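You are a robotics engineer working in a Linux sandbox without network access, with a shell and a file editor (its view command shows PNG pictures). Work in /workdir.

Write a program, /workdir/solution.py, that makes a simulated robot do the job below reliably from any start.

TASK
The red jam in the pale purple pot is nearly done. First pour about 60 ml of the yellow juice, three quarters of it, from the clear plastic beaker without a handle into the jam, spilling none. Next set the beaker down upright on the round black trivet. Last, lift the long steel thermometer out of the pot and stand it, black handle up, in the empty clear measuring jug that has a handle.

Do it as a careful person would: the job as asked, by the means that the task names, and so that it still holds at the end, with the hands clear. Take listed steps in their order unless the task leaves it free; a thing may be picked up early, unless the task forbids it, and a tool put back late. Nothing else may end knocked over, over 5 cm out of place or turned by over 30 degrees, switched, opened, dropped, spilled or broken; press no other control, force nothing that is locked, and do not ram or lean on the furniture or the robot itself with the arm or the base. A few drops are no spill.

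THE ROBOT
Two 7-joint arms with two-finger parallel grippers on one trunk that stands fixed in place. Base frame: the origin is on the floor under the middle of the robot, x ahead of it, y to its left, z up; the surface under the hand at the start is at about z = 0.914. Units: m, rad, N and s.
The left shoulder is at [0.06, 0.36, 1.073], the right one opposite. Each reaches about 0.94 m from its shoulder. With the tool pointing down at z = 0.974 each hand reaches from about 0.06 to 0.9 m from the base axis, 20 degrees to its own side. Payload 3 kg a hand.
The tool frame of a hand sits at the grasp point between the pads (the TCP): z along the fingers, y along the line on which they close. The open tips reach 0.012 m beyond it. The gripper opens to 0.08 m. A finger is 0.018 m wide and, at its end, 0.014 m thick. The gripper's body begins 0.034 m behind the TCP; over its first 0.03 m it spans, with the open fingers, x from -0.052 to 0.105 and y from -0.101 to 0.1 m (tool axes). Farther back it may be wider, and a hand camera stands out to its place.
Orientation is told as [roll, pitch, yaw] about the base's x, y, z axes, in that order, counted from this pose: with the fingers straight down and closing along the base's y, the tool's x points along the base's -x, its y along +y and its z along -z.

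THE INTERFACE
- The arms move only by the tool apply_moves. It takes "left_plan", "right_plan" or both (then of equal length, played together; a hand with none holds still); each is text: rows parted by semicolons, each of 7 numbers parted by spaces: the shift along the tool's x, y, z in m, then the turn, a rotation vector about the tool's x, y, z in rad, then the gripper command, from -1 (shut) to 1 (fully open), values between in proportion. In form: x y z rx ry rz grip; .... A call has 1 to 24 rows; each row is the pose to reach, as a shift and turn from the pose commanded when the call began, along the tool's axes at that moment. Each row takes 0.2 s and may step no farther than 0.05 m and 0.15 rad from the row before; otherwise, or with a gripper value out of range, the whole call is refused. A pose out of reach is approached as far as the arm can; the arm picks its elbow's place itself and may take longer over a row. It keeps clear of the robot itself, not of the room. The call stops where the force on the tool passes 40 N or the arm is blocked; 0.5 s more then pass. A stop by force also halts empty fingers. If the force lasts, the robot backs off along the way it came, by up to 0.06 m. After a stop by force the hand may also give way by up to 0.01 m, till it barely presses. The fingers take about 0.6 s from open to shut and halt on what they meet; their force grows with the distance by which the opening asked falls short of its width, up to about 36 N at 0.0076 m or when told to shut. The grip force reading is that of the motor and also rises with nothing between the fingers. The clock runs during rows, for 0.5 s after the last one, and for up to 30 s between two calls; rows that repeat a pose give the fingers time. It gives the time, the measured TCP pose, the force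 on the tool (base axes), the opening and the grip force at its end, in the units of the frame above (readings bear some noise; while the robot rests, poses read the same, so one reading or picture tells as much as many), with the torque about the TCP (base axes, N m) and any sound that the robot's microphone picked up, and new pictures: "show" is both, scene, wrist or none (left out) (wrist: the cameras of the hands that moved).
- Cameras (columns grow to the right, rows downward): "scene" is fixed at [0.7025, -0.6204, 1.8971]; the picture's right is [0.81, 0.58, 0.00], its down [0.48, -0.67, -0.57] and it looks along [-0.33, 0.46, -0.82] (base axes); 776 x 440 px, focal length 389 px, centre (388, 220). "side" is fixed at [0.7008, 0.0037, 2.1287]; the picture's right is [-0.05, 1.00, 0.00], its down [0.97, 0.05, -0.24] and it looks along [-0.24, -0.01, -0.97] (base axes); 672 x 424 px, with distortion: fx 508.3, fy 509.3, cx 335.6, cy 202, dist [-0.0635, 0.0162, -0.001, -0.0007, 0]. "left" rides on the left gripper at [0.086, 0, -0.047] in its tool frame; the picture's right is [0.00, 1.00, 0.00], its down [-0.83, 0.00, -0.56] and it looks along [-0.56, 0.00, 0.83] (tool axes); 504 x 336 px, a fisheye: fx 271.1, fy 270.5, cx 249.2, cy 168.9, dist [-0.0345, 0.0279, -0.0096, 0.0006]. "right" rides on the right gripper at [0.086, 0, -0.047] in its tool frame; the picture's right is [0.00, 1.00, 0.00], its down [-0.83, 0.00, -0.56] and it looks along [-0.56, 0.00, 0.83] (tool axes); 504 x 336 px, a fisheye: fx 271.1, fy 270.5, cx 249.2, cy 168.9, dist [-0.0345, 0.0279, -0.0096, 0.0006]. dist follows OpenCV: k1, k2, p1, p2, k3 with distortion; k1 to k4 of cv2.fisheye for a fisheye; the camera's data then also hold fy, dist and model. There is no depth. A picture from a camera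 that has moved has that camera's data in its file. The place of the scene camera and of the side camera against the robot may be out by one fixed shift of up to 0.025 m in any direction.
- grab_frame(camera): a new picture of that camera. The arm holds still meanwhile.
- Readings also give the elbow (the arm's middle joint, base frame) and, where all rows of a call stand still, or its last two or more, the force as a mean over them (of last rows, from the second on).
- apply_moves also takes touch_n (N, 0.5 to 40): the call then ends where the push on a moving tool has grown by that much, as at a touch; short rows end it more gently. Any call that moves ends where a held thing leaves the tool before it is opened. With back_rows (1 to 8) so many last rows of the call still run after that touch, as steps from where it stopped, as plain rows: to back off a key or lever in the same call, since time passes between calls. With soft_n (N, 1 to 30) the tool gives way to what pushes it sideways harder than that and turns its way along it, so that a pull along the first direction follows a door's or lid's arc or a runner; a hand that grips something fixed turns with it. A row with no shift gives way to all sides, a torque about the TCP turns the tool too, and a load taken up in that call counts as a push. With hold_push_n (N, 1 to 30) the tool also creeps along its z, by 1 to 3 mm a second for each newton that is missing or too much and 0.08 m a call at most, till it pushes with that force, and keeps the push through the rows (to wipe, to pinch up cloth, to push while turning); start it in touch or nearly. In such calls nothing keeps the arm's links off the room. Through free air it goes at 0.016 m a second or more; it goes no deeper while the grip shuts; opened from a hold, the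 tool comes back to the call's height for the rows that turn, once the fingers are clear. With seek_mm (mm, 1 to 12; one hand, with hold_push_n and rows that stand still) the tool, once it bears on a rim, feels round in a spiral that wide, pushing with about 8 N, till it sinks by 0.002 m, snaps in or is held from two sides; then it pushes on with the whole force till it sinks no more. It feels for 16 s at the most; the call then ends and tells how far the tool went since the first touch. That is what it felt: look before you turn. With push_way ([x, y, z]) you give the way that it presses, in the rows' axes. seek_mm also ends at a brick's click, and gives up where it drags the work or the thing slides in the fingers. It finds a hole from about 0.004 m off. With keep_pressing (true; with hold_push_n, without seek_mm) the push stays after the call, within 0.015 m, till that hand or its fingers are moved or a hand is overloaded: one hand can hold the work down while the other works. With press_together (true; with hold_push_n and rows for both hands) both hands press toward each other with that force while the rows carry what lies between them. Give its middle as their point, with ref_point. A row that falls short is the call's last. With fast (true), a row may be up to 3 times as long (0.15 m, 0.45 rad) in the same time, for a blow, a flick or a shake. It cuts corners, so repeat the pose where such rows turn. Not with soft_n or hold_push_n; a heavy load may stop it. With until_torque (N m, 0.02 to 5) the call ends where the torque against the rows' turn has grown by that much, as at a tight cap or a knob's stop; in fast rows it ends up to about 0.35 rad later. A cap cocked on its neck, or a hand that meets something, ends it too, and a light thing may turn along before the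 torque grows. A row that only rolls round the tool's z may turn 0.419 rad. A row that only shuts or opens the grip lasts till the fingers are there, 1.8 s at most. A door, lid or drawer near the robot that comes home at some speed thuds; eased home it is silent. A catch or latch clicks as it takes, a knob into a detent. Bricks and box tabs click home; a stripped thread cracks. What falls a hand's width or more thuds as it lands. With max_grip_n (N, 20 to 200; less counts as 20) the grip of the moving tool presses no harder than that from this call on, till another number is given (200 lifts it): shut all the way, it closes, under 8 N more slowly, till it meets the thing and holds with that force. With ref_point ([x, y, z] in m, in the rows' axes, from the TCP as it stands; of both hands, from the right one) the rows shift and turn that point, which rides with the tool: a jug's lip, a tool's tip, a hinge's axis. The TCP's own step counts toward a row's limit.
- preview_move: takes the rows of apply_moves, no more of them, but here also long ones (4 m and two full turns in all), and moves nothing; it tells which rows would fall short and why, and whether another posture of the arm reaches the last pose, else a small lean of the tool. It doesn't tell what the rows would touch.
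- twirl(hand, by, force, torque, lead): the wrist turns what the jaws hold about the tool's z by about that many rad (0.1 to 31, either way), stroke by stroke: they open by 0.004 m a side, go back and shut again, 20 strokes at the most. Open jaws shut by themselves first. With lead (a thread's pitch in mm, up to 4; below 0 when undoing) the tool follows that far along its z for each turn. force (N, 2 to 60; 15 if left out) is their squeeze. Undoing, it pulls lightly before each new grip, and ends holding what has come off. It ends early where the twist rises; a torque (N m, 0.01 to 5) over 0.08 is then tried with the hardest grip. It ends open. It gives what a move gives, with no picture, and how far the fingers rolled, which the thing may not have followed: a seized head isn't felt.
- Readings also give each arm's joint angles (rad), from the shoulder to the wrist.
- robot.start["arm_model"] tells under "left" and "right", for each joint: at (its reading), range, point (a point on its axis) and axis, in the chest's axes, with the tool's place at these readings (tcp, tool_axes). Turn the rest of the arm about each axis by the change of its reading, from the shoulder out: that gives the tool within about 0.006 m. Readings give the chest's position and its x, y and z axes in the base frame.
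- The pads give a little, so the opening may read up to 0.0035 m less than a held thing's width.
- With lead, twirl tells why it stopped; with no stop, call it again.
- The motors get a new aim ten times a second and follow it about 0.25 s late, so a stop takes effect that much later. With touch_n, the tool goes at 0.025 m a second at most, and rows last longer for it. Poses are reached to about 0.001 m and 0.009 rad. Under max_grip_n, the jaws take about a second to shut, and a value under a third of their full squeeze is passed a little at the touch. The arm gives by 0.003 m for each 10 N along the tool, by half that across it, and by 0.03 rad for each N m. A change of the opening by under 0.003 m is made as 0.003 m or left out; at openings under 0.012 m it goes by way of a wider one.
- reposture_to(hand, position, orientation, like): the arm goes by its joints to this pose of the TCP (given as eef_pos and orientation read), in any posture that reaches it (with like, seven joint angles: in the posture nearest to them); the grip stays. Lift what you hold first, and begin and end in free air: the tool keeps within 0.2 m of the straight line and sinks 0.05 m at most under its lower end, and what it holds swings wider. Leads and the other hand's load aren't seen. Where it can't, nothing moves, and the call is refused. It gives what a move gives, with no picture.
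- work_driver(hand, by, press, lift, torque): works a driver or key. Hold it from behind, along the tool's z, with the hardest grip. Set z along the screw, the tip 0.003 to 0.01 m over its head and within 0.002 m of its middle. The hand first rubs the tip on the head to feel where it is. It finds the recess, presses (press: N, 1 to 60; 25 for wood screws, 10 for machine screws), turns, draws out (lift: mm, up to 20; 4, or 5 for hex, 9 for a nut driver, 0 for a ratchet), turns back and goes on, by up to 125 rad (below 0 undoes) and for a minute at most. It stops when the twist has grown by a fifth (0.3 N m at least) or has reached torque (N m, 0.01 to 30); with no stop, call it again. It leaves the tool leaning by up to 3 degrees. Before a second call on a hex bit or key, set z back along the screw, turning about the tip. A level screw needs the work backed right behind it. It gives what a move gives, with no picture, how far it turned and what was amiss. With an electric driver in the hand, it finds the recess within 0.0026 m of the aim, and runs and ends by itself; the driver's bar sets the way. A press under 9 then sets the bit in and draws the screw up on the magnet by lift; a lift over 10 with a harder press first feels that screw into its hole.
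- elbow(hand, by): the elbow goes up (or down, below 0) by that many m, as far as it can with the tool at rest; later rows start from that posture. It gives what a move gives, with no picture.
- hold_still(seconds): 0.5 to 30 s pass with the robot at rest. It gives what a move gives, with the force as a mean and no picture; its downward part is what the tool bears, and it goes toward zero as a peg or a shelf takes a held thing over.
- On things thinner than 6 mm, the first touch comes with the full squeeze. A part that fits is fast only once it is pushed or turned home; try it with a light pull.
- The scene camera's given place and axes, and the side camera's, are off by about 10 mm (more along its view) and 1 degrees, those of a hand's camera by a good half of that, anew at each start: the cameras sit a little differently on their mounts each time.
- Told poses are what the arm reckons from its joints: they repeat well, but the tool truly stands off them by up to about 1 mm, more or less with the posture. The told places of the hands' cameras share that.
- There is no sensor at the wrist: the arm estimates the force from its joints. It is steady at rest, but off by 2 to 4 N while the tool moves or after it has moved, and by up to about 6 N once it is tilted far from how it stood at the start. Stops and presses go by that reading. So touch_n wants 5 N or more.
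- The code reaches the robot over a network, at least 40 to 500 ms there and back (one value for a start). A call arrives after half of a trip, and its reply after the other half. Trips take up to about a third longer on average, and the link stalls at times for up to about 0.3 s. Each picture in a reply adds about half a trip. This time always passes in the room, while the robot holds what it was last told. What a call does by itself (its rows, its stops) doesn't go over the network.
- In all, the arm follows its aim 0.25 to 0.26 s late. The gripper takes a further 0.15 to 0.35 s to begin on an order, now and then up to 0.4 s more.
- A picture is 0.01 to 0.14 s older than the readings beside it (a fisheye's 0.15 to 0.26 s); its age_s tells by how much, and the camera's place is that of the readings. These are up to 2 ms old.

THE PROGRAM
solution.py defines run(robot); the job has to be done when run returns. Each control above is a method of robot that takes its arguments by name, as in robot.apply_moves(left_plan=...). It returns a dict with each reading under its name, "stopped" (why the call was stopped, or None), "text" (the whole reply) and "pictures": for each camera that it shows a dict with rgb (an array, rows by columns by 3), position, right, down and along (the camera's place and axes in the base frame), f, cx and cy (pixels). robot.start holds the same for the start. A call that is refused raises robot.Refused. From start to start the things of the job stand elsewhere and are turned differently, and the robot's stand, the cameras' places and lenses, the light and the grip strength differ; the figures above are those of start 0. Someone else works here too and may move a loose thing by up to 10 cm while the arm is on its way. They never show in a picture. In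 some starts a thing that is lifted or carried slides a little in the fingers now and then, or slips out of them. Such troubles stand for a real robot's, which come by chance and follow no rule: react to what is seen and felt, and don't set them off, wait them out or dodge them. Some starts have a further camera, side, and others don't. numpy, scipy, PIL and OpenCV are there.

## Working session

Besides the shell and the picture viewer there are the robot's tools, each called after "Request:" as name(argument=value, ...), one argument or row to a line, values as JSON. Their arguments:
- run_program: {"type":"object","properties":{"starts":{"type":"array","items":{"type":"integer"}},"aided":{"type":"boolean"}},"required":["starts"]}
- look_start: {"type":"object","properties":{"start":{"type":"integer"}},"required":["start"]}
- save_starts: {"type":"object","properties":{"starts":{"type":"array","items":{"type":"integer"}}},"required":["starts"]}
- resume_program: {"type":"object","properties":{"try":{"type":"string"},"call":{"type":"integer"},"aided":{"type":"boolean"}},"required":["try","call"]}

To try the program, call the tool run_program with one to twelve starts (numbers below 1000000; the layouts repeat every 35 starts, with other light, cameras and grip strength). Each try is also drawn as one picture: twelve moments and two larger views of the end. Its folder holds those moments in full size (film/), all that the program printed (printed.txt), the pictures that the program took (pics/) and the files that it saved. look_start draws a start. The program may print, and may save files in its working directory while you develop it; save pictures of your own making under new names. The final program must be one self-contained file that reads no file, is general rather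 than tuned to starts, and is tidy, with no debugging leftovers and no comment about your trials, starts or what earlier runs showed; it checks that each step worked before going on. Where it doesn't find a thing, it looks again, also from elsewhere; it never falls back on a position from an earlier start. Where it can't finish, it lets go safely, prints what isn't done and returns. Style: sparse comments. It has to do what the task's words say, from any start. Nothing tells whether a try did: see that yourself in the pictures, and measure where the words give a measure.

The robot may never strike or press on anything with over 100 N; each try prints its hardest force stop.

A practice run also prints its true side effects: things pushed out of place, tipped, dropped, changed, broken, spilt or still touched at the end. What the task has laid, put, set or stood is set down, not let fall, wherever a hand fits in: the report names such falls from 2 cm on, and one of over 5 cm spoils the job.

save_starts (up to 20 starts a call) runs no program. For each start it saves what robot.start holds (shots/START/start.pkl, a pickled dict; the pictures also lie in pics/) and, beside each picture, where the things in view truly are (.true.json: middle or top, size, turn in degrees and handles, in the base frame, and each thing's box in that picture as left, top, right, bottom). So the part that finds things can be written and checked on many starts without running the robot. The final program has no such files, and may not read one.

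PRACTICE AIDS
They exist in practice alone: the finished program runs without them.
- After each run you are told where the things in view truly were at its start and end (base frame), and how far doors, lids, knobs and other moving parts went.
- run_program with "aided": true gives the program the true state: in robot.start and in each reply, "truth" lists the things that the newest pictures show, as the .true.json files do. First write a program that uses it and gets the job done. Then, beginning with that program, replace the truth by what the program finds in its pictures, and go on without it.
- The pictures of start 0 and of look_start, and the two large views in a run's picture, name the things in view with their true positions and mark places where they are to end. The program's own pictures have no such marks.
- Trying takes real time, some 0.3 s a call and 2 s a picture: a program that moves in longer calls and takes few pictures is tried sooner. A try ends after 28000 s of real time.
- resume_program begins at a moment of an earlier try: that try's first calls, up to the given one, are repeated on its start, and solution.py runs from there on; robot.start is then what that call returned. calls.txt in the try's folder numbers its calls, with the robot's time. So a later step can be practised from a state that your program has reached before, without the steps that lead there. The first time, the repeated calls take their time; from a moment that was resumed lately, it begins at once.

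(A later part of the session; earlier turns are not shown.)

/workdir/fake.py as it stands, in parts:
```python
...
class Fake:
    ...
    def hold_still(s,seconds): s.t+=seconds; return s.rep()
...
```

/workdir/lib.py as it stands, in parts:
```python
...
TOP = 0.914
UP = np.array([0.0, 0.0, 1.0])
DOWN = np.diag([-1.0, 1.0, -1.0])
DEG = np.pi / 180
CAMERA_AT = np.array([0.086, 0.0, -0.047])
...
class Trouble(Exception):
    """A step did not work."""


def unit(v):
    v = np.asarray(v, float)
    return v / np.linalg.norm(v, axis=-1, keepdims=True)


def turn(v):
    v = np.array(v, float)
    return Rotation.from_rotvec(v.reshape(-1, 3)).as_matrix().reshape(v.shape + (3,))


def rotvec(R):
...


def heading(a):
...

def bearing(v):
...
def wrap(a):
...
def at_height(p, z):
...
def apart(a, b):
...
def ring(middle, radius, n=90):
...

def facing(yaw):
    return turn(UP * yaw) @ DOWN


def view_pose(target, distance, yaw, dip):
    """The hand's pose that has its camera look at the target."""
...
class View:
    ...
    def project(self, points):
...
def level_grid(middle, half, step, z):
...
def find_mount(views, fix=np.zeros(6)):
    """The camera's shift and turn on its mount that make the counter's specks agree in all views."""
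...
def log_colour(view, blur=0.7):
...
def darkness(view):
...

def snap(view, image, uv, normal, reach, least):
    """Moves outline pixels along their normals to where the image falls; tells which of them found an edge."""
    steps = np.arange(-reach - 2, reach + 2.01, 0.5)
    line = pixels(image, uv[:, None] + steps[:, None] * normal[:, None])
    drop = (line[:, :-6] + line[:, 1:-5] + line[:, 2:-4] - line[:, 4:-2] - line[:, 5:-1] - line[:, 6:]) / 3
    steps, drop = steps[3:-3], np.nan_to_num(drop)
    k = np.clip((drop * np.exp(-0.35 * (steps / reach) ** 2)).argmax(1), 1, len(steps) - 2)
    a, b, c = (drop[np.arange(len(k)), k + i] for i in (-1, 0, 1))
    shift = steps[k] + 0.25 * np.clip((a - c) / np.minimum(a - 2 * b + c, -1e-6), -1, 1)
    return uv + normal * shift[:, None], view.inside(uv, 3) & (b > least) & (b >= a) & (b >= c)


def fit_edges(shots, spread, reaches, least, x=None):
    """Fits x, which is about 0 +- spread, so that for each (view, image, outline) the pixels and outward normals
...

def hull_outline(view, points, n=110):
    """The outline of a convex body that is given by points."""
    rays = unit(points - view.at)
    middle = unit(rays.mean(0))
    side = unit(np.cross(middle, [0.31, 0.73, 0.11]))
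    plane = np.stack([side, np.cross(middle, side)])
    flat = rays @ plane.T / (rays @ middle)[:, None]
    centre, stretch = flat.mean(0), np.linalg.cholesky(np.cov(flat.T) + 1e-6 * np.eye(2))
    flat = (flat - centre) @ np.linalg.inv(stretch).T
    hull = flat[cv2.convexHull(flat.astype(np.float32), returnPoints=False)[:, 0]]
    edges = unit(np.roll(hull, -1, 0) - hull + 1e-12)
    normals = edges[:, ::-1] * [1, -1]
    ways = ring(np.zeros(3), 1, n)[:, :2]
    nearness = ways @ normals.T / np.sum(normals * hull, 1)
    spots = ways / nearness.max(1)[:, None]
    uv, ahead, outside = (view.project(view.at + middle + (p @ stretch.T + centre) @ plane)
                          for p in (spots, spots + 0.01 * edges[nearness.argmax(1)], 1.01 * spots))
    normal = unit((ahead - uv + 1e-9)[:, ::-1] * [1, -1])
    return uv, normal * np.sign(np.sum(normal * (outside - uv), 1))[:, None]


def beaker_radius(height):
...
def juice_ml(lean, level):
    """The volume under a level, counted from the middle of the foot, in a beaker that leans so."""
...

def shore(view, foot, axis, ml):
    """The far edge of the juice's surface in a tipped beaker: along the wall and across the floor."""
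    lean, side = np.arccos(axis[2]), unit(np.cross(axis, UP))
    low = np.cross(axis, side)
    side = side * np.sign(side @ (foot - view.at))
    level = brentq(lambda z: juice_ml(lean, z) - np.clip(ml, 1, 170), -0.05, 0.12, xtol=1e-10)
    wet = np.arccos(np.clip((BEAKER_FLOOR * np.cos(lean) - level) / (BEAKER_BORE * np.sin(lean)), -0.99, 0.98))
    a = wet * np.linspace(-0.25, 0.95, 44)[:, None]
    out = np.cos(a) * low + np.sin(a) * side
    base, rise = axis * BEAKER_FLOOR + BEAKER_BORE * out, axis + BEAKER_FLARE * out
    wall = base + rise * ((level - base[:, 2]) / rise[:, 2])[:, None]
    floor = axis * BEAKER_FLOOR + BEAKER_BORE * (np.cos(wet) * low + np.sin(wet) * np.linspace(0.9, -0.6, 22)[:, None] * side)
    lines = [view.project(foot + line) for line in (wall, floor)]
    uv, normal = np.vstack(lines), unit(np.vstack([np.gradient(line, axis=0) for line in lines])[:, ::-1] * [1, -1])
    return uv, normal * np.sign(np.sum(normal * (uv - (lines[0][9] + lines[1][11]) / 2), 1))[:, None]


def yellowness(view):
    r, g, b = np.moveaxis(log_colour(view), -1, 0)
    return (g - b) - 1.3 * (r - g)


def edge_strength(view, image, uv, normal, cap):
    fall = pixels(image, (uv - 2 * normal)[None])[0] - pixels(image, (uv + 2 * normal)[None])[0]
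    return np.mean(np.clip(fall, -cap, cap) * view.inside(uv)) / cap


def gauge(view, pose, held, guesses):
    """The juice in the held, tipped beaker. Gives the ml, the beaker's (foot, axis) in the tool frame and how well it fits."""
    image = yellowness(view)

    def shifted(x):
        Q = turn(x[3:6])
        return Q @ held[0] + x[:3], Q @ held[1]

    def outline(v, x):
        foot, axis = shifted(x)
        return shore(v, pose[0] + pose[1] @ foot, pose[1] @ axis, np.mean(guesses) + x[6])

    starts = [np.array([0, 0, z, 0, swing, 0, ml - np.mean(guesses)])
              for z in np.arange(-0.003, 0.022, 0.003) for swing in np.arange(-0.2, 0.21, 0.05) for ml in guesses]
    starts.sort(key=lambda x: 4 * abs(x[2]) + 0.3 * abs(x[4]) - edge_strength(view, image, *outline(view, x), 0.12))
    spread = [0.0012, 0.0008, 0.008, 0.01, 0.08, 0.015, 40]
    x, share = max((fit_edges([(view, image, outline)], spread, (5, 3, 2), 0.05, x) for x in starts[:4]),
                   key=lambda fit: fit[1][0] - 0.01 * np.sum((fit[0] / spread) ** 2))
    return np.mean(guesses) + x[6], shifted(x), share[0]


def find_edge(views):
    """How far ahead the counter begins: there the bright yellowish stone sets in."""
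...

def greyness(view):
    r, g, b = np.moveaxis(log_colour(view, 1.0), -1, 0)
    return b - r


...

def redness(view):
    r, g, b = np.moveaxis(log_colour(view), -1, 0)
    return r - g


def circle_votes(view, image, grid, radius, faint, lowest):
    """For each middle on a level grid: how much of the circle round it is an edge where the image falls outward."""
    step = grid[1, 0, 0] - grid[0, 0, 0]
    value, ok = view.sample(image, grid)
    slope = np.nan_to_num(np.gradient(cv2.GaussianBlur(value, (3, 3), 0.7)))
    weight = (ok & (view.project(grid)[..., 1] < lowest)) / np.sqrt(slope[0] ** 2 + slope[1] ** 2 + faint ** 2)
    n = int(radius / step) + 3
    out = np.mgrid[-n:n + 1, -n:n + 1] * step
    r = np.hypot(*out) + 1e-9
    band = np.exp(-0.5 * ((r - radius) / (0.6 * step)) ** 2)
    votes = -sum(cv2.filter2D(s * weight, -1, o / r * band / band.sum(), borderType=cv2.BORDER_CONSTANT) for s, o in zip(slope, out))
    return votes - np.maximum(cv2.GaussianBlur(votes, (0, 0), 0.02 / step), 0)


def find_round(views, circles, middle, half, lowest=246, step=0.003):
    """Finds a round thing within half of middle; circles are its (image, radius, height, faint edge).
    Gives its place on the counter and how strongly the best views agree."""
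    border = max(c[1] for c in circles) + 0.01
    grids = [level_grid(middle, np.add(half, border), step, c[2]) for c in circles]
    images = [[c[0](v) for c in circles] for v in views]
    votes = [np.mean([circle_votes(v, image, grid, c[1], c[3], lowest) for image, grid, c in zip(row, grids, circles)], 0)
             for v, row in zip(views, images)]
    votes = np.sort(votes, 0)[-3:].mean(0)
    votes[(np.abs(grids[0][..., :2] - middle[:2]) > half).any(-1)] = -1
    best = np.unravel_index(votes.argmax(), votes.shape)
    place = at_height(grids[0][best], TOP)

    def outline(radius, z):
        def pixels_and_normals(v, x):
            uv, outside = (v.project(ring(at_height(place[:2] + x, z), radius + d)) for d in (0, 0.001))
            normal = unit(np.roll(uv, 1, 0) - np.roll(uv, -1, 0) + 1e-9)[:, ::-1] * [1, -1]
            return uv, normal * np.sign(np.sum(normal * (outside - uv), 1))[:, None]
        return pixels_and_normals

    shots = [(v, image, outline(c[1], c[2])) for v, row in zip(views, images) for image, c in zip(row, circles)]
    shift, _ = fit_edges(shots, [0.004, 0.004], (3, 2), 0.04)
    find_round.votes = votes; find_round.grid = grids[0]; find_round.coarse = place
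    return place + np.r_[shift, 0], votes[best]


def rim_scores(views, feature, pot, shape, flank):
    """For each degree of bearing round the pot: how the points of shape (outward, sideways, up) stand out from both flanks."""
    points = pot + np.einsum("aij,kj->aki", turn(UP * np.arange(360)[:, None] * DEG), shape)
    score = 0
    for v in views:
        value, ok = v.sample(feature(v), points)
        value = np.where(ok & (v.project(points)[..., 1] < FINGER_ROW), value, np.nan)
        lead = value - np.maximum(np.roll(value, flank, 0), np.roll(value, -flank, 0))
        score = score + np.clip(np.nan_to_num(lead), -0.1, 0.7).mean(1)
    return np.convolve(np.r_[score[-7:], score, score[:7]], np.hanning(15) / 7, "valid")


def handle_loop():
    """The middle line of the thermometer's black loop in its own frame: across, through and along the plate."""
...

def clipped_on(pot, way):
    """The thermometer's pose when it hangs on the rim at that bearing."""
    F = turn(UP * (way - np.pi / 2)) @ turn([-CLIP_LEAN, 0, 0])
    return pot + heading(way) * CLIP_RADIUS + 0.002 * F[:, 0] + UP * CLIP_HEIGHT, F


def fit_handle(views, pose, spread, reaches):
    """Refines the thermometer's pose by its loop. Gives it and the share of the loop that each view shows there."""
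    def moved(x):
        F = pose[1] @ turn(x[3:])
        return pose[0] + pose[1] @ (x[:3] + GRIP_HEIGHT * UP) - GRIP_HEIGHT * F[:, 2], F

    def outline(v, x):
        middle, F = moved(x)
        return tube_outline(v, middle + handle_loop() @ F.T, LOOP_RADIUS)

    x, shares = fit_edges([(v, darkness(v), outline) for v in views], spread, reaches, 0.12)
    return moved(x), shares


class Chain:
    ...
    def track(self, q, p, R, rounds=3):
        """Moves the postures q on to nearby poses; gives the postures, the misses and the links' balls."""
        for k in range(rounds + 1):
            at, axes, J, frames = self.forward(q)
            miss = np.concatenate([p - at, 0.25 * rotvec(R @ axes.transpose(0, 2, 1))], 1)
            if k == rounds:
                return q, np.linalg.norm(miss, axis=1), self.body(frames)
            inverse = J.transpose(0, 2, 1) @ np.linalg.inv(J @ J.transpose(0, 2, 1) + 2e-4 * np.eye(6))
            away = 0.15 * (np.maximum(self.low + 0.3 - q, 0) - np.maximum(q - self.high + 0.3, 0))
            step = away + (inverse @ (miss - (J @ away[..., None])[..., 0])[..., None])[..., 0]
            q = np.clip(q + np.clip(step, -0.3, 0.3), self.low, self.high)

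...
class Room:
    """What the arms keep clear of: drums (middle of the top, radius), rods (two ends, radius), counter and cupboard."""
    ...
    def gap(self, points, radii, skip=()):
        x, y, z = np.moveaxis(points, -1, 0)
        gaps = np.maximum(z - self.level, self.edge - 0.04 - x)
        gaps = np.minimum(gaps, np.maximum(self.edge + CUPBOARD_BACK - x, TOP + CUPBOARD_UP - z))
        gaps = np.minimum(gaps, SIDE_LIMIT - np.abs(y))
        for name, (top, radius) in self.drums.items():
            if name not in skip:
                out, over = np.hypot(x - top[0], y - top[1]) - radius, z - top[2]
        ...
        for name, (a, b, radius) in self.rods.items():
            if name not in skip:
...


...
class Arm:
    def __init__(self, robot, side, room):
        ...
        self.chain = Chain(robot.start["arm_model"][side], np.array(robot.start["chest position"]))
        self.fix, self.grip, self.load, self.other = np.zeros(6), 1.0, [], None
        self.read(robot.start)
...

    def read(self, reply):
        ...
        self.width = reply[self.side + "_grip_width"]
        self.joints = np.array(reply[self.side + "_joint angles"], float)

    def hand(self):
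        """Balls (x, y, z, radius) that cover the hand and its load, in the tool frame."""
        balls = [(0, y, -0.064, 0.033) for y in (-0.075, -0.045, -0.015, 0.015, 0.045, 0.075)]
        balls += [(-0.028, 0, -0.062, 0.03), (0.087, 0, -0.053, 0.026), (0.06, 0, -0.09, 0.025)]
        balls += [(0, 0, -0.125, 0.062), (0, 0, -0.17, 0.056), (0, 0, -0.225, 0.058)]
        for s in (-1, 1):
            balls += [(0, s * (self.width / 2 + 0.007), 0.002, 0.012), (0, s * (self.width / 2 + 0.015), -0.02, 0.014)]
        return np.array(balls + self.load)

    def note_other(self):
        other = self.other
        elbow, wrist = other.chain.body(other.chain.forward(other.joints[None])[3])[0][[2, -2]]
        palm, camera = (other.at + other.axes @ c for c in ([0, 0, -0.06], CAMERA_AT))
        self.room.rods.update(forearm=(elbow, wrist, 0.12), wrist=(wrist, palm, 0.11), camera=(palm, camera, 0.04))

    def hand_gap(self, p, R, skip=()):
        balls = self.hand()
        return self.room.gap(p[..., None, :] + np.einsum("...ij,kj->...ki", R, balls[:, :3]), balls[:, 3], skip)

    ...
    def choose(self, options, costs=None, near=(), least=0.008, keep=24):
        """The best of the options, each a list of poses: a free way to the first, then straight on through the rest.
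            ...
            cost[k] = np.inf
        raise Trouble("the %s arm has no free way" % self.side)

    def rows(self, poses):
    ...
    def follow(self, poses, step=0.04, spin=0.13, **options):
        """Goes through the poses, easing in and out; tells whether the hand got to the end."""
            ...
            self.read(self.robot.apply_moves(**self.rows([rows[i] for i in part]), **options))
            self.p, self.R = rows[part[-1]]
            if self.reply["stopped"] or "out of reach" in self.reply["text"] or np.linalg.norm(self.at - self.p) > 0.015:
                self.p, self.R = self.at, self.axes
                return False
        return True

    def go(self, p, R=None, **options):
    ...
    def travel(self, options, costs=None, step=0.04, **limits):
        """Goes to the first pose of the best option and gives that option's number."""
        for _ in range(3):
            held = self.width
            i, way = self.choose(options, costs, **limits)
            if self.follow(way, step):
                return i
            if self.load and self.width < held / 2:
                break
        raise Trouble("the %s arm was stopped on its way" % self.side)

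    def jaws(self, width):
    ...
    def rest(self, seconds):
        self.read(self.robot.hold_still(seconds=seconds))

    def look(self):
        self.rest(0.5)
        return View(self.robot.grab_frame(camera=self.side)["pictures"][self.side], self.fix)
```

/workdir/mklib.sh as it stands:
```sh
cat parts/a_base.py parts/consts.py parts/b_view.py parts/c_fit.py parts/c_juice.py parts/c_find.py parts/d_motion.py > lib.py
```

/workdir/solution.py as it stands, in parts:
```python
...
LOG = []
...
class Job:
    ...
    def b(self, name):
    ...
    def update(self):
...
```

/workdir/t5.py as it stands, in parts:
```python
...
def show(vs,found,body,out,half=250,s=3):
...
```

```bash
cd /workdir && cat > parts/consts.py <<'E'

JUICE_ML, POUR_ML = 80.0, 60.0
CLUTTER_BACK, CLUTTER_UP, CUPBOARD_BACK, CUPBOARD_UP, SIDE_LIMIT = 0.35, 0.1, 0.41, 0.465, 0.79
POT_HEIGHT, POT_REACH = 0.122, 0.186
BEAKER_HEIGHT, BEAKER_FLOOR, BEAKER_BORE, BEAKER_FLARE, BEAKER_WALL = 0.102, 0.002, 0.0337, 0.085, 0.002
PINCH_HEIGHT, PINCH_GAP, LIP_HEAD = 0.077, 0.044, 0.0018
TRIVET_RADIUS, TRIVET_HEIGHT = 0.09, 0.018
JUG_HEIGHT, JUG_FLOOR, JUG_REACH = 0.145, 0.004, 0.11
CLIP_RADIUS, CLIP_HEIGHT, CLIP_LEAN = 0.1328, 0.1668, 8 * DEG
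FOOT_DEPTH, GRIP_HEIGHT, LOOP_RADIUS = 0.1635, 0.111, 0.0046
FINGER_ROW, LAST_ROW = 246, 332
E
python - <<'E'
s=open('/workdir/parts/c_juice.py').read()
s=s.replace('''def shore(view''','''def tip_angle(ml):
    """How far the beaker has to lean for that much juice to stay in it."""
    def staying(lean):
        return juice_ml(lean, BEAKER_HEIGHT * np.cos(lean) - beaker_radius(BEAKER_HEIGHT) * np.sin(lean) + LIP_HEAD)

    return brentq(lambda lean: staying(lean) - np.clip(ml, 2, 200), 40 * DEG, 89 * DEG)


def shore(view''')
s=s.replace('''def gauge(view, pose, held, guesses):
    """The juice in the held, tipped beaker. Gives the ml, the beaker's (foot, axis) in the tool frame and how well it fits."""''','''def gauge(view, pose, held, guesses):
    """The juice in the held, tipped beaker. Gives the ml, the beaker's pose in the tool frame and how well they fit."""''')
s=s.replace('''        foot, axis = shifted(x)
        return shore(v, pose[0] + pose[1] @ foot, pose[1] @ axis, np.mean(guesses) + x[6])''','''        foot, axes = chained(pose, shifted(x))
        return shore(v, foot, axes[:, 2], np.mean(guesses) + x[6])''')
a=s.index('def yellowness'); b=s.index('def edge_strength')
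yel=s[a:b]; s=s[:a]+s[b:]
open('/workdir/parts/c_juice.py','w').write(s)

s=open('/workdir/parts/a_base.py').read()
s=s.replace('''def facing(yaw):
    return turn(UP * yaw) @ DOWN
''','''def chained(a, b):
    return a[0] + a[1] @ b[0], a[1] @ b[1]


def inverse(pose):
    return -pose[1].T @ pose[0], pose[1].T


def raised(pose, height):
    return pose[0] + UP * height, pose[1]
''')
open('/workdir/parts/a_base.py','w').write(s)

f=open('/workdir/parts/c_find.py').read()
def cut(s,name,nxt):
    a=s.index('def '+name); b=s.index('def '+nxt); return s[a:b], s[:a]+s[b:]
feats,f=cut(f,'greyness','circle_votes')
feats=feats.replace('''def redness(view):''','''def dimness(view):
    return -log_colour(view, 1.2)[..., 1]


def warmth(view):
    return -greyness(view)


def redness(view):''')
s=open('/workdir/parts/c_fit.py').read()
s=s.replace('def snap(',feats+yel+'def snap(')
s=s[:s.index('\n\ndef hull_outline')]+'''

def circle_outline(view, middle, radius):
    uv, outside = (view.project(ring(middle, radius + d)) for d in (0, 0.001))
    normal = unit(np.roll(uv, 1, 0) - np.roll(uv, -1, 0) + 1e-9)[:, ::-1] * [1, -1]
    return uv, normal * np.sign(np.sum(normal * (outside - uv), 1))[:, None]
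'''
open('/workdir/parts/c_fit.py','w').write(s)

a=f.index('def find_round'); b=f.index('def rim_scores')
f=f[:a]+'''def find_round(views, circles, middle, half, lowest):
    """Finds a round thing within half of middle; circles are its (feature, radius, height, faintest edge).
    Gives its place and how strongly the best views agree."""
    border = max(c[1] for c in circles) + 0.01
    grids = [level_grid(middle, np.add(half, border), 0.003, middle[2] + c[2]) for c in circles]
    images = [[c[0](v) for c in circles] for v in views]
    votes = [np.mean([circle_votes(v, image, grid, c[1], c[3], lowest) for image, grid, c in zip(row, grids, circles)], 0)
             for v, row in zip(views, images)]
    votes = np.sort(votes, 0)[-3:].mean(0)
    votes[(np.abs(grids[0][..., :2] - middle[:2]) > half).any(-1)] = -1
    best = np.unravel_index(votes.argmax(), votes.shape)
    place = at_height(grids[0][best], middle[2])
    shots = [(v, image, lambda v, x, c=c: circle_outline(v, place + np.r_[x, c[2]], c[1]))
             for v, row in zip(views, images) for image, c in zip(row, circles)]
    return place + np.r_[fit_edges(shots, [0.004, 0.004], (3, 2), 0.04)[0], 0], votes[best]


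def beaker_circles(ml):
    level = brentq(lambda z: juice_ml(0.01, z) - max(ml, 1), 0, BEAKER_HEIGHT)
    return [(yellowness, beaker_radius(level), level, 0.03), (greyness, 0.0453, BEAKER_HEIGHT, 0.02), (warmth, 0.0415, BEAKER_HEIGHT, 0.02)]


POT_CIRCLES = [(blueness, 0.1377, 0.1214, 0.03), (redness, 0.1234, 0.0424, 0.03)]
TRIVET_CIRCLES = [(greyness, 0.089, 0.0144, 0.04), (darkness, 0.0904, 0.014, 0.04)]
JUG_CIRCLES = [(haze, 0.061, 0.144, 0.02), (haze, 0.0489, 0.006, 0.02)]


class Round:
    """A round thing on the counter. `sure` is the score from which it counts as seen."""

    def __init__(self, room, name, circles, reach, height, sure):
        self.room, self.name, self.circles, self.reach, self.height, self.sure = room, name, circles, reach, height, sure
        self.place, self.level = None, TOP

    def put(self, place):
        self.place = place
        self.room.drums[self.name] = (place + UP * self.height, self.reach)

    def search(self, views, near=None, lowest=FINGER_ROW):
        if near is None:
            return find_round(views, self.circles, np.array([self.room.edge + 0.19, 0, self.level]), (0.19, 0.73), lowest)
        return find_round(views, self.circles, at_height(near, self.level), (0.13, 0.13), lowest)

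    def find(self, views, near=None, lowest=FINGER_ROW):
        place, score = self.search(views, near, lowest)
        if score > self.sure:
            self.put(place)
        return score > self.sure

    def stays(self, views, within):
        return apart(self.search(views, self.place, LAST_ROW)[0], self.place) < within


'''+f[b:]
f=f.replace('''def fit_handle(''','''def find_clipped(views, pot):
    """The thermometer on the pot's rim: its plate hides the pale rim, its black handle stands above."""
    rim = [[r, t, z] for r, z in ((0.134, 0.121), (0.131, 0.116)) for t in np.linspace(-0.014, 0.014, 5)]
    middle, F = clipped_on(np.zeros(3), 0)
    handle = middle + np.r_[handle_loop()[::3], handle_block()] @ F.T
    score = rim_scores(views, dimness, pot, rim, 22) + 1.5 * rim_scores(views, darkness, pot, handle, 17)
    return clipped_on(pot, score.argmax() * DEG), score.max()


def find_spatula(views, pot):
    """The two ends of the part of the spatula's white handle that sticks out of the pot."""
    line = np.linspace([0.09, 0, 0.085], [0.185, 0, 0.192], 12)
    way = rim_scores(views, blueness, pot, line, 7).argmax() * DEG
    return pot + line[[2, -1]] @ turn(UP * way).T


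def fit_handle(''')
f=f.replace('''def clipped_on(''','''def handle_block():
    return np.array([[a, 0, h] for a in (-0.011, 0, 0.011) for h in (0.07, 0.078, 0.086)])


def clipped_on(''')
open('/workdir/parts/c_find.py','w').write(f)

s=open('/workdir/parts/d_motion.py').read()
s=s.replace('''        gaps = np.minimum(gaps, np.maximum(self.edge + CUPBOARD_BACK''','''        gaps = np.minimum(gaps, np.maximum(self.edge + CLUTTER_BACK - x, z - TOP - CLUTTER_UP))
        gaps = np.minimum(gaps, np.maximum(self.edge + CUPBOARD_BACK''')
s=s.replace('''            inverse = J.transpose''','''            solver = J.transpose''').replace("(inverse @ (miss","(solver @ (miss")
s=s.replace('''        raise Trouble("the %s arm has no free way" % self.side)''','''        raise NoWay("the %s arm has no free way" % self.side)''')
s=s.replace('''        for _ in range(3):
            held = self.width
            i, way = self.choose(options, costs, **limits)
            if self.follow(way, step):
                return i
            if self.load and self.width < held / 2:
                break
''','''        for _ in range(3):
            i, way = self.choose(options, costs, **limits)
            if self.follow(way, step):
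                return i
''')
s=s.replace('''        self.joints = np.array(reply[self.side + "_joint angles"], float)
''','''        self.joints = np.array(reply[self.side + "_joint angles"], float)

    def check_load(self):
        if self.held and self.width < 0.001:
            self.held, self.load = None, []
            raise Slipped("it slipped out of the %s hand" % self.side)

    def hold(self, held, balls):
        """Notes a thing in the hand by its pose in the tool frame and the balls that cover it in its own."""
        self.held, self.load = held, [(*(held[0] + held[1] @ b[:3]), b[3]) for b in balls]

    def carrying(self, place, axes):
        """The hand's pose that brings the held thing to that pose."""
        return chained((place, axes), inverse(self.held))

    def release(self, *widths):
        self.held, self.load = None, []
        for width in widths:
            self.jaws(width)
''')
s=s.replace("self.fix, self.grip, self.load, self.other = np.zeros(6), 1.0, [], None","self.fix, self.grip, self.held, self.load, self.other = np.zeros(6), 1.0, None, [], None")
s=s.replace('''            self.p, self.R = rows[part[-1]]
            if self.reply["stopped"] or "out of reach" in self.reply["text"] or np.linalg.norm(self.at - self.p) > 0.015:
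                self.p, self.R = self.at, self.axes
                return False
''','''            p, R = rows[part[-1]]
            short = self.reply["stopped"] or "out of reach" in self.reply["text"] or np.linalg.norm(self.at - p) > 0.015
            self.p, self.R = (self.at, self.axes) if short else (p, R)
            self.check_load()
            if short:
                return False
''')
s=s.replace('''        self.read(self.robot.hold_still(seconds=seconds))

    def look(self):
        self.rest(0.5)
''','''        self.read(self.robot.hold_still(seconds=seconds))
        self.check_load()

    def look(self, seconds=0.5):
        self.rest(seconds)
''')
open('/workdir/parts/d_motion.py','w').write(s)
s=open('/workdir/parts/a_base.py').read()
s=s.replace('''    """A step did not work."""
''','''    """A step did not work."""


class NoWay(Trouble):
    """No free way to the pose was found."""


class Slipped(Exception):
    """The held thing has left the fingers."""
''')
open('/workdir/parts/a_base.py','w').write(s)
E
cat > parts/e_job.py <<'E'


def pinched(sign):
    """The beaker's pose in the tool frame when the fingers pinch its wall; its x points to them."""
    slant = turn([0, np.arctan(BEAKER_FLARE), 0])
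    R = slant @ np.array([[0.0, sign, 0.0], [sign, 0.0, 0.0], [0.0, 0.0, -1.0]])
    return inverse((np.array([beaker_radius(PINCH_HEIGHT) + BEAKER_WALL / 2, 0, PINCH_HEIGHT]), R))


def tipped(lip, way, lean):
    """The beaker's pose when it leans that way with its lip at, or while nothing flows above, the given point."""
    axes = turn(UP * (way + np.pi)) @ turn([0, -lean, 0])
    lift = BEAKER_HEIGHT * max(np.cos(lean + 6 * DEG) - np.cos(72 * DEG), 0)
    return lip + UP * lift - axes @ [-beaker_radius(BEAKER_HEIGHT), 0, BEAKER_HEIGHT], axes


def from_above(height, distance):
    return lambda place: [[view_pose(place + UP * height, distance, yaw, 86)] for yaw in range(-150, 151, 30)]


BEAKER_BALLS = np.array([(*p, 0.009) for h in (0.008, 0.094) for p in ring(UP * h, beaker_radius(h) - 0.004, 8)]
                        + [(0, 0, h, 0.038) for h in (0.038, 0.064)])
THERMOMETER_BALLS = np.array([(a, 0.004, h, 0.014) for a in (-0.016, 0.016) for h in np.linspace(-0.152, 0.06, 9)])


class Job:
    def __init__(self, robot):
        room = self.room = Room()
        self.left, self.right = Arm(robot, "left", room), Arm(robot, "right", room)
        self.left.other, self.right.other = self.right, self.left
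        self.pot = Round(room, "pot", POT_CIRCLES, POT_REACH, POT_HEIGHT, 0.22)
        self.beaker = Round(room, "beaker", beaker_circles(JUICE_ML), 0.045, BEAKER_HEIGHT, 0.2)
        self.trivet = Round(room, "trivet", TRIVET_CIRCLES, TRIVET_RADIUS, TRIVET_HEIGHT, 0.25)
        self.jug = Round(room, "jug", JUG_CIRCLES, JUG_REACH, JUG_HEIGHT, 0.33)
        self.thermometer, self.juice, self.keep = None, JUICE_ML, None

    def survey(self):
        room, views = self.room, {"left": [], "right": []}
        room.level = TOP + 0.336
        for arm in (self.left, self.right):
            arm.go(np.array([min(arm.p[0], 0.45), arm.p[1], 1.34]))
        outer = [(0.42, 0.48, 1.31, 0, 76), (0.42, 0.46, 1.31, -75, 50)]
        inner = [(0.45, 0.14, 1.33, 0, 72), (0.42, 0.2, 1.33, 60, 62)]
        for arm, stops in ((self.left, outer[::-1]), (self.right, inner + outer), (self.left, inner)):
            for x, y, z, yaw, dip in stops:
                arm.travel([[(np.array([x, arm.sign * y, z]), view_pose(np.zeros(3), 0, arm.sign * yaw, dip)[1])]])
                views[arm.side].append(arm.look())
        for arm in (self.left, self.right):
            arm.fix = find_mount(views[arm.side])
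        views = views["left"] + views["right"]
        room.edge = find_edge(views)
        for thing in (self.pot, self.beaker, self.trivet, self.jug):
            thing.put(thing.search(views)[0])
        if not self.note_pot(views):
            self.find_pot(self.right)
        room.level = TOP

    def note_pot(self, views):
        """Finds the pot and what stands in it."""
        if not self.pot.find(views, self.pot.place, LAST_ROW):
            return False
        pose, score = find_clipped(views, self.pot.place)
        self.room.rods["spatula"] = (*find_spatula(views, self.pot.place), 0.02)
        if score > 0.6:
            self.note_thermometer(pose)
        return score > 0.6

    def note_thermometer(self, pose):
        self.thermometer = middle, F = pose
        self.room.rods["thermometer"] = (middle - 0.06 * F[:, 2], middle + 0.145 * F[:, 2], 0.036)

    def find_pot(self, arm):
        for yaws in ((0, 60), (-60, 120), (30, -30)):
            views = []
            for yaw in yaws:
                arm.travel([[view_pose(self.pot.place + UP * 0.12, d, arm.sign * -yaw + off, dip)]
                            for d in (0.42, 0.48) for off in (0, -20, 20) for dip in (60, 75)])
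                views.append(arm.look())
            if self.note_pot(views) or self.pot.find(views) and self.note_pot(views):
                return
        raise Trouble("the pot with the thermometer wasn't found")

    def sight(self, arm, thing, poses, lowest=FINGER_ROW, **travel):
        """Goes to one of poses(place) and finds the thing from there; follows it if it stands elsewhere."""
        guess = thing.place
        others = list(ring(guess, 0.1, 4)) + [np.array([self.room.edge + x, arm.sign * y, thing.level])
                                              for x in (0.12, 0.25) for y in (0.2, 0.4, 0.58)]
        for _ in range(14):
            try:
                i = arm.travel(poses(guess), **travel)
                views = [arm.look()]
            except NoWay:
                views = []
            if views and (thing.find(views, guess, lowest) or thing.find(views, None, lowest)):
                if apart(thing.place, guess) < 0.012:
                    return i, guess
                guess = thing.place
            elif others:
                guess = others.pop(0)
            else:
                break
        raise Trouble("the %s wasn't found" % thing.name)

    def take_beaker(self):
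        arm, beaker = self.left, self.beaker
        beaker.circles, held = beaker_circles(self.juice), pinched(arm.sign)
        ways = np.arange(0, 360, 15) * DEG
        for _ in range(5):
            arm.jaws(PINCH_GAP)
            self.sight(arm, beaker, from_above(0.03, 0.25))
            if apart(beaker.place, self.trivet.place) < TRIVET_RADIUS and beaker.level == TOP:
                beaker.level = TOP + TRIVET_HEIGHT
                beaker.put(at_height(beaker.place, beaker.level))
            grasps = [chained((beaker.place, turn(UP * way)), inverse(held)) for way in ways]
            options = [[(p - 0.06 * R[:, 2], R), (p, R), (p + UP * 0.06, R)] for p, R in grasps]
            above, grasp, lifted = options[arm.travel(options, 0.3 * np.maximum(np.cos(ways), 0), near=("beaker",))]
            if not beaker.stays([arm.look()], 0.006):
                continue
            if arm.go(*grasp, step=0.005, touch_n=8) and beaker.stays([arm.look()], 0.008):
                arm.jaws(0)
                if 0.001 < arm.width < 0.009:
                    arm.hold(held, BEAKER_BALLS)
                    del self.room.drums["beaker"]
                    arm.go(*lifted, step=0.012)
                    return
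                arm.jaws(PINCH_GAP)
            arm.go(*above, step=0.015)
        raise Trouble("the beaker couldn't be grasped")

    def read_juice(self, expected, spread):
        """Measures the juice in the tipped beaker, and notes how the beaker lies in the fingers."""
        arm, readings = self.left, []
        for _ in range(4):
            view = arm.look(1.0)
            ml, held, share = gauge(view, (arm.at, arm.axes), pinched(arm.sign), expected + np.linspace(-spread, spread, 13))
            if share > 0.4:
                readings.append(ml)
                arm.hold(held, BEAKER_BALLS)
            if len(readings) > 1 and abs(readings[-1] - readings[-2]) < 2:
                break
        return np.median(readings + [expected]) if len(readings) > 1 else None

    def over_pot(self):
        """Brings the beaker, leaning but not yet pouring, over the jam. Gives the point for its lip and the way it leans."""
        arm, pot = self.left, self.pot
        for _ in range(4):
            towards = bearing(arm.chain.point[0] - pot.place)
            plans = [(shift + UP * h, way) for way in np.arange(0, 360, 15) * DEG
                     for shift in [np.zeros(3), *ring(np.zeros(3), 0.035, 6)] for h in (0.06, 0.085, 0.12)]
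            costs = [4 * p[2] + 4 * np.hypot(*p[:2]) + 0.1 * (1 - np.cos(way - towards)) for p, way in plans]
            rim = pot.place + UP * POT_HEIGHT
            options = [[arm.carrying(*tipped(rim + p, way, lean * DEG)) for lean in (45, 65, 85)] for p, way in plans]
            p, way = plans[arm.travel(options, costs, step=0.03, keep=90)]
            views = [arm.look(), arm.other.look()]
            if pot.stays(views, 0.012):
                return rim + p, way
            if not self.note_pot(views):
                self.find_pot(arm.other)
        raise Trouble("the pot doesn't stay in its place")

    def pour(self):
        arm = self.left
        if not arm.held:
            self.take_beaker()
        lip, way = self.over_pot()

        def tip(start, end, spin):
            if not arm.follow([arm.carrying(*tipped(lip, way, lean)) for lean in np.linspace(start, end, 7)], 0.03, spin):
                raise Trouble("the beaker couldn't be tipped")

        self.juice = self.read_juice(self.juice, 24) or self.juice
        if self.keep is None:
            self.keep = max(self.juice - POUR_ML, 2)
        lean, bias, spare = 45 * DEG, 0.0, 5
        for _ in range(5):
            if self.juice < self.keep + 2.5:
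                break
            first, last = tip_angle(self.juice) + bias - 3 * DEG, tip_angle(self.keep + spare) + bias
            tip(lean, first, 0.06)
            tip(first, last, 0.015)
            self.juice, lean = self.keep + spare, 52 * DEG
            arm.rest(2.5)
            tip(last, lean, 0.06)
            self.juice = self.read_juice(self.juice, 18) or self.juice
            bias, spare = np.clip(last - tip_angle(self.juice), -5 * DEG, 5 * DEG), 0
        tip(lean, 45 * DEG, 0.06)
        if abs(self.juice - self.keep) > 8:
            raise Trouble("%.0f ml were poured" % (self.keep + POUR_ML - self.juice))

    def lower(self, arm, pose, slack):
        """Lowers the held thing to the pose till it bears on something; tells whether it did so at about that height."""
        arm.go(*raised(pose, slack), step=0.01, touch_n=8)
        for push in (5, 7):
            if arm.go(*raised(pose, -0.01), step=0.002, touch_n=push):
                return False
            if arm.at[2] - pose[0][2] < 0.005:
                break
        return arm.at[2] - pose[0][2] < slack

    def uprights(self, place, height):
        poses = [self.left.carrying(place + UP * height, turn(UP * way)) for way in np.arange(0, 360, 20) * DEG]
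        return [[raised(pose, 0.07), raised(pose, 0.012)] for pose in poses]

    def leave_beaker(self, place):
        arm = self.left
        arm.release(PINCH_GAP)
        arm.go(arm.p - 0.07 * arm.R[:, 2], step=0.015)
        self.beaker.level, self.beaker.circles = place[2], beaker_circles(self.juice)
        self.beaker.put(place)

    def set_beaker_down(self):
        arm, beaker, trivet = self.left, self.beaker, self.trivet
        for _ in range(4):
            if not arm.held:
                self.take_beaker()
            i, place = self.sight(arm, trivet, lambda p: self.uprights(p, TRIVET_HEIGHT), LAST_ROW, step=0.03, near=("trivet",))
            above, near = self.uprights(trivet.place, TRIVET_HEIGHT)[i]
            if not self.lower(arm, raised(near, -0.012), 0.025):
                arm.go(*above, step=0.015)
                continue
            self.leave_beaker(trivet.place + UP * TRIVET_HEIGHT)
            self.sight(arm, beaker, from_above(0.03, 0.25))
            if trivet.find([arm.look()], trivet.place) and apart(beaker.place, trivet.place) < 0.04:
                arm.travel([[(np.array([0.36, 0.5, 1.33]), DOWN)]])
                return
        raise Trouble("the beaker doesn't stand on the trivet")

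    def inspect_thermometer(self):
        """Looks at the thermometer on the rim from two sides and fits its handle."""
        arm, views = self.right, []
        middle, F = self.thermometer
        angles = [(yaw, dip) for yaw in range(-120, 121, 15) for dip in (30, 45, 60)]
        for side in (-30, 30):
            costs = [abs(wrap(2 * ((yaw - side) * DEG - bearing(F[:, 1])))) + 0.01 * abs(dip - 40) for yaw, dip in angles]
            arm.travel([[view_pose(middle + 0.1 * F[:, 2], 0.24, *angle)] for angle in angles], costs, keep=30)
            views.append(arm.look())
        if not self.note_pot(views):
            self.find_pot(arm)
            return False
        pose, shares = fit_handle(views, self.thermometer, (8, 5, 3, 2))
        self.note_thermometer(pose)
        return min(shares) > 0.3 and max(shares) > 0.5

    def take_thermometer(self):
        arm = self.right
        slants = [(slant * DEG, way) for slant in (50, 60, 70, 80) for way in (1, -1)]
        for _ in range(5):
            arm.jaws(0.08)
            if not self.inspect_thermometer():
                continue
            middle, F = self.thermometer
            _, out, up = F.T
            options = []
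            for slant, way in slants:
                x, z = up * np.sin(slant) + way * out * np.cos(slant), way * out * np.sin(slant) - up * np.cos(slant)
                p, R = middle + GRIP_HEIGHT * up - 0.002 * z, np.stack([x, np.cross(z, x), z], 1)
                options.append([(p - 0.06 * z, R), (p, R), (p + 0.055 * up, R),
                                (at_height(p - 0.09 * out, TOP + 0.431), turn(np.cross(up, UP)) @ R)])
            costs = [0.23 * abs(slant - 60 * DEG) + 0.1 * (way < 0) for slant, way in slants]
            before, grasp, unclipped, lifted = options[arm.travel(options, costs, near=("thermometer",))]
            pose, shares = fit_handle([arm.look()], self.thermometer, (8, 5, 3, 2))
            if shares[0] < 0.3 or np.linalg.norm(pose[0] - middle + GRIP_HEIGHT * (pose[1][:, 2] - up)) > 0.007:
                continue
            if arm.go(*grasp, step=0.005, touch_n=7):
                arm.jaws(0)
                if 0.03 < arm.width < 0.046:
                    arm.hold(chained(inverse(grasp), self.thermometer), THERMOMETER_BALLS)
                    if arm.go(*unclipped, step=0.008) and arm.go(*lifted, step=0.025):
                        del self.room.rods["thermometer"]
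                        return
                    raise Trouble("the thermometer doesn't come out of the pot")
                arm.jaws(0.08)
            arm.go(*before, step=0.01)
        raise Trouble("the thermometer couldn't be grasped")

    def hanging(self, foot, yaw, lean):
        axes = turn(UP * yaw) @ turn([lean, 0, 0])
        return self.right.carrying(foot + FOOT_DEPTH * axes[:, 2], axes)

    def facing_jug(self, place):
        """Poses with the thermometer in the hand from which the camera sees the jug past it."""
        options = []
        for yaw in np.arange(0, 360, 20) * DEG:
            for dip in (70, 80):
                p, R = view_pose(place + UP * 0.07, 0.5, yaw / DEG, 180 - dip)
                options.append([chained((p, R), (CAMERA_AT - turn([0, -0.2, 0]) @ CAMERA_AT, turn([0, -0.2, 0])))])
        return [o for o in options if (o[0][1] @ self.right.held[1])[2, 2] > 0.85]

    def stand_thermometer(self):
        arm, jug = self.right, self.jug
        if not arm.held:
            self.sight(arm, jug, from_above(0.07, 0.3))
            self.take_thermometer()
        yaws = np.arange(0, 360, 15) * DEG
        for _ in range(4):
            self.sight(arm, jug, self.facing_jug, 190, step=0.03)
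            floor = jug.place + UP * JUG_FLOOR
            options = [[self.hanging(floor + UP * (JUG_HEIGHT + 0.03), yaw, 0), self.hanging(floor + UP * 0.06, yaw, 0),
                        self.hanging(floor + UP * 0.03 - 0.016 * heading(yaw + np.pi / 2), yaw, 7.5 * DEG)] for yaw in yaws]
            above, inside, leaning = options[arm.travel(options, 0.5 * np.abs(np.sin(yaws)), step=0.03, near=("jug",))]
            if arm.follow([inside, leaning], 0.005, touch_n=7) and self.lower(arm, raised(leaning, -0.03), 0.02):
                arm.release(0.05, 0.08)
                arm.go(arm.p - 0.007 * UP, step=0.005)
                arm.go(arm.p - 0.08 * unit(arm.R[:, 2] * [1, 1, 0]), step=0.01)
                self.room.drums["thermometer"] = (jug.place + UP * 0.34, 0.1)
                return
            arm.follow([inside, above] if arm.p[2] < inside[0][2] else [above], 0.015)
        raise Trouble("the thermometer couldn't be lowered into the jug")


def run(robot):
    job = Job(robot)
    steps = [("finding the things", job.survey), ("pouring the juice", job.pour),
             ("setting the beaker on the trivet", job.set_beaker_down), ("standing the thermometer in the jug", job.stand_thermometer)]
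    for k, (name, step) in enumerate(steps):
        try:
            step()
        except (Trouble, Slipped) as trouble:
            print("Not done: %s (%s)." % (", ".join(s[0] for s in steps[k:]), trouble))
            return
E
python - <<'E'
f=open('/workdir/parts/c_find.py').read()
f=f.replace("def fit_handle(views, pose, spread, reaches):","def fit_handle(views, pose, reaches):").replace("    x, shares = fit_edges([(v, darkness(v), outline) for v in views], spread, reaches, 0.12)","    x, shares = fit_edges([(v, darkness(v), outline) for v in views], [0.004, 0.003, 0.002, 0.02, 0.02, 0.05], reaches, 0.12)")
open('/workdir/parts/c_find.py','w').write(f)
E
cat > parts/harness.py <<'E'


# ---- dev harness ----
import json, traceback, time
_run = run
def run(robot):
    G = globals(); LOG = []; T = {}; J = {}; out = []
    def say(*a): print(*a, end="; ")
    def note(r):
        for t in r.get("truth", []) or []:
            old = T.setdefault(t["name"], {})
            if t["name"] in ("trivet", "measuring jug", "jam pot") or (t["name"] == "measuring beaker" and not J.get("took")):
                if "centre" in t and "centre" in old and np.linalg.norm(np.subtract(t["centre"], old["centre"])) > 0.008:
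                    say("MOVED", t["name"], np.round(np.subtract(t["centre"], old["centre"]), 3), where())
            old.update(t)
    def where():
        return "/".join([f.name for f in traceback.extract_stack() if hasattr(Job, f.name) and f.name[0] != "_"])
    grab = robot.grab_frame
    def grab_frame(camera):
        r = grab(camera=camera); note(r)
        arm = getattr(J["job"], camera, None) or J["job"].left
        LOG.append(dict(tag=where(), side=camera, t=arm.reply["t"], p=arm.at.tolist(), R=arm.axes.tolist(), q=arm.joints.tolist(), width=arm.width, fix=arm.fix.tolist(),
                        held=[h.tolist() for h in arm.held] if arm.held else None, truth=json.loads(json.dumps(T))))
        json.dump(LOG, open("log.json", "w"))
        return r
    robot.grab_frame = grab_frame
    moves = robot.apply_moves
    def apply_moves(**k):
        r = moves(**k)
        if r["stopped"] and not (where().endswith("lower") and "touch" in r["stopped"]) or "heard" in r["text"] or "out of reach" in r["text"]:
            say("STOP", where(), round(r["t"], 1), str(r["stopped"])[:70], r["text"][r["text"].find("heard"):][:30] if "heard" in r["text"] else "", "oor" * ("out of reach" in r["text"]))
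        return r
    robot.apply_moves = apply_moves
    init = Job.__init__
    def __init__(self, robot): init(self, robot); J["job"] = self
    Job.__init__ = __init__
    def wrap_(owner, name, show):
        f = getattr(owner, name) if owner else G[name]
        def g(*a, **k):
            try: r = f(*a, **k)
            except Exception as e:
                say("EXC", name, type(e).__name__, str(e)[:60]); raise
            s = show(r, *a, **k)
            if s: say(s)
            return r
        if owner: setattr(owner, name, g)
        else: G[name] = g
    names = dict(pot="jam pot", beaker="measuring beaker", trivet="trivet", jug="measuring jug")
    def searched(r, self, views, near=None, lowest=0):
        t = T.get(names[self.name]); e = ""
        if t: e = "(%d)" % round(1000 * apart(r[0], t.get("top", t.get("centre"))))
        return "%s%.2f%s" % (self.name[0], r[1], e)
    wrap_(Round, "search", searched)
    wrap_(None, "gauge", lambda r, v, pose, held, g: "ml %.1f %.2f z%d s%d" % (r[0], r[2], round(1000 * (r[1][0] - held[0])[2]), round(rotvec(r[1][1] @ held[1].T)[1] / DEG)))
    wrap_(None, "fit_handle", lambda r, *a: "loop %s" % np.round(r[1], 1))
    wrap_(None, "find_clipped", lambda r, *a: "clip %d %.1f" % (round(bearing(r[0][1][:, 1]) / DEG), r[1]))
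    def took(r, self): J["took"] = True; return "w%.1f t%d\n" % (self.left.width * 1000, self.left.reply["t"])
    wrap_(Job, "take_beaker", took)
    wrap_(Job, "take_thermometer", lambda r, self: "w%.1f t%d" % (self.right.width * 1000, self.right.reply["t"]))
    wrap_(Job, "lower", lambda r, self, arm, pose, slack: "down %s %.0f" % (r, 1000 * (arm.at[2] - pose[0][2])))
    wrap_(Job, "pour", lambda r, self: "poured %.1f t%d\n" % (self.keep + POUR_ML - self.juice, self.left.reply["t"]))
    wrap_(Arm, "choose", lambda r, *a, **k: None)
    note(robot.start)
    if "HOOK" in G: HOOK(G, J, T)
    _run(robot)
    print("end t", round(max(J["job"].left.reply["t"], J["job"].right.reply["t"])))
E
cat > build_dev.sh <<'E'
sh mklib.sh; cat lib.py parts/e_job.py parts/harness.py $1 > solution.py
E
sh build_dev.sh; python - <<'E'
import solution as S,numpy as np
np.set_printoptions(precision=3,suppress=True)
print(S.inverse(S.pinched(1)), S.tip_angle(20)/S.DEG)
import importlib.util
out=np.array([1.,0,0]); sl=np.arctan(S.BEAKER_FLARE); z=-(S.UP*np.cos(sl)+out*np.sin(sl)); y=out*np.cos(sl)-S.UP*np.sin(sl); print(np.stack([np.cross(y,z),y,z],1))
print(S.tipped(np.zeros(3),0,80*S.DEG))
class J: pass
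j=J(); j.right=J(); j.right.held=(0,np.stack([[0,1,0],[.5,0,.866],[.866,0,-.5]],1))
o=S.Job.facing_jug(j,np.array([0,0,.914])); print(len(o))
for (p,R), in o[:2]:
    cam=p+R@S.CAMERA_AT; ax=R@S.CAMERA_AXES; q=(np.array([0,0,.984])-cam)@ax; print(p,R[:,2],ax[:,2],169+271*np.arctan2(q[1],q[2]),(R@j.right.held[1])[:,2])
E
```

```text
(array([0.041, 0.   , 0.077]), array([[ 0.   ,  0.996, -0.085],
       [ 1.   ,  0.   ,  0.   ],
       [ 0.   , -0.085, -0.996]])) 79.74588323463752
[[-0.     0.996 -0.085]
 [ 1.     0.    -0.   ]
 [ 0.    -0.085 -0.996]]
(array([-0.108,  0.   ,  0.024]), array([[-0.174, -0.   ,  0.985],
       [ 0.   , -1.   , -0.   ],
       [ 0.985,  0.   ,  0.174]]))
36
[ 0.202 -0.     1.361] [-0.679  0.    -0.734] [-0.149 -0.    -0.989] 114.80000000000001 [-0.297  0.     0.955]
[ 0.134 -0.     1.39 ] [-0.541  0.    -0.841] [ 0.025 -0.    -1.   ] 114.80000000000001 [-0.458  0.     0.889]
```

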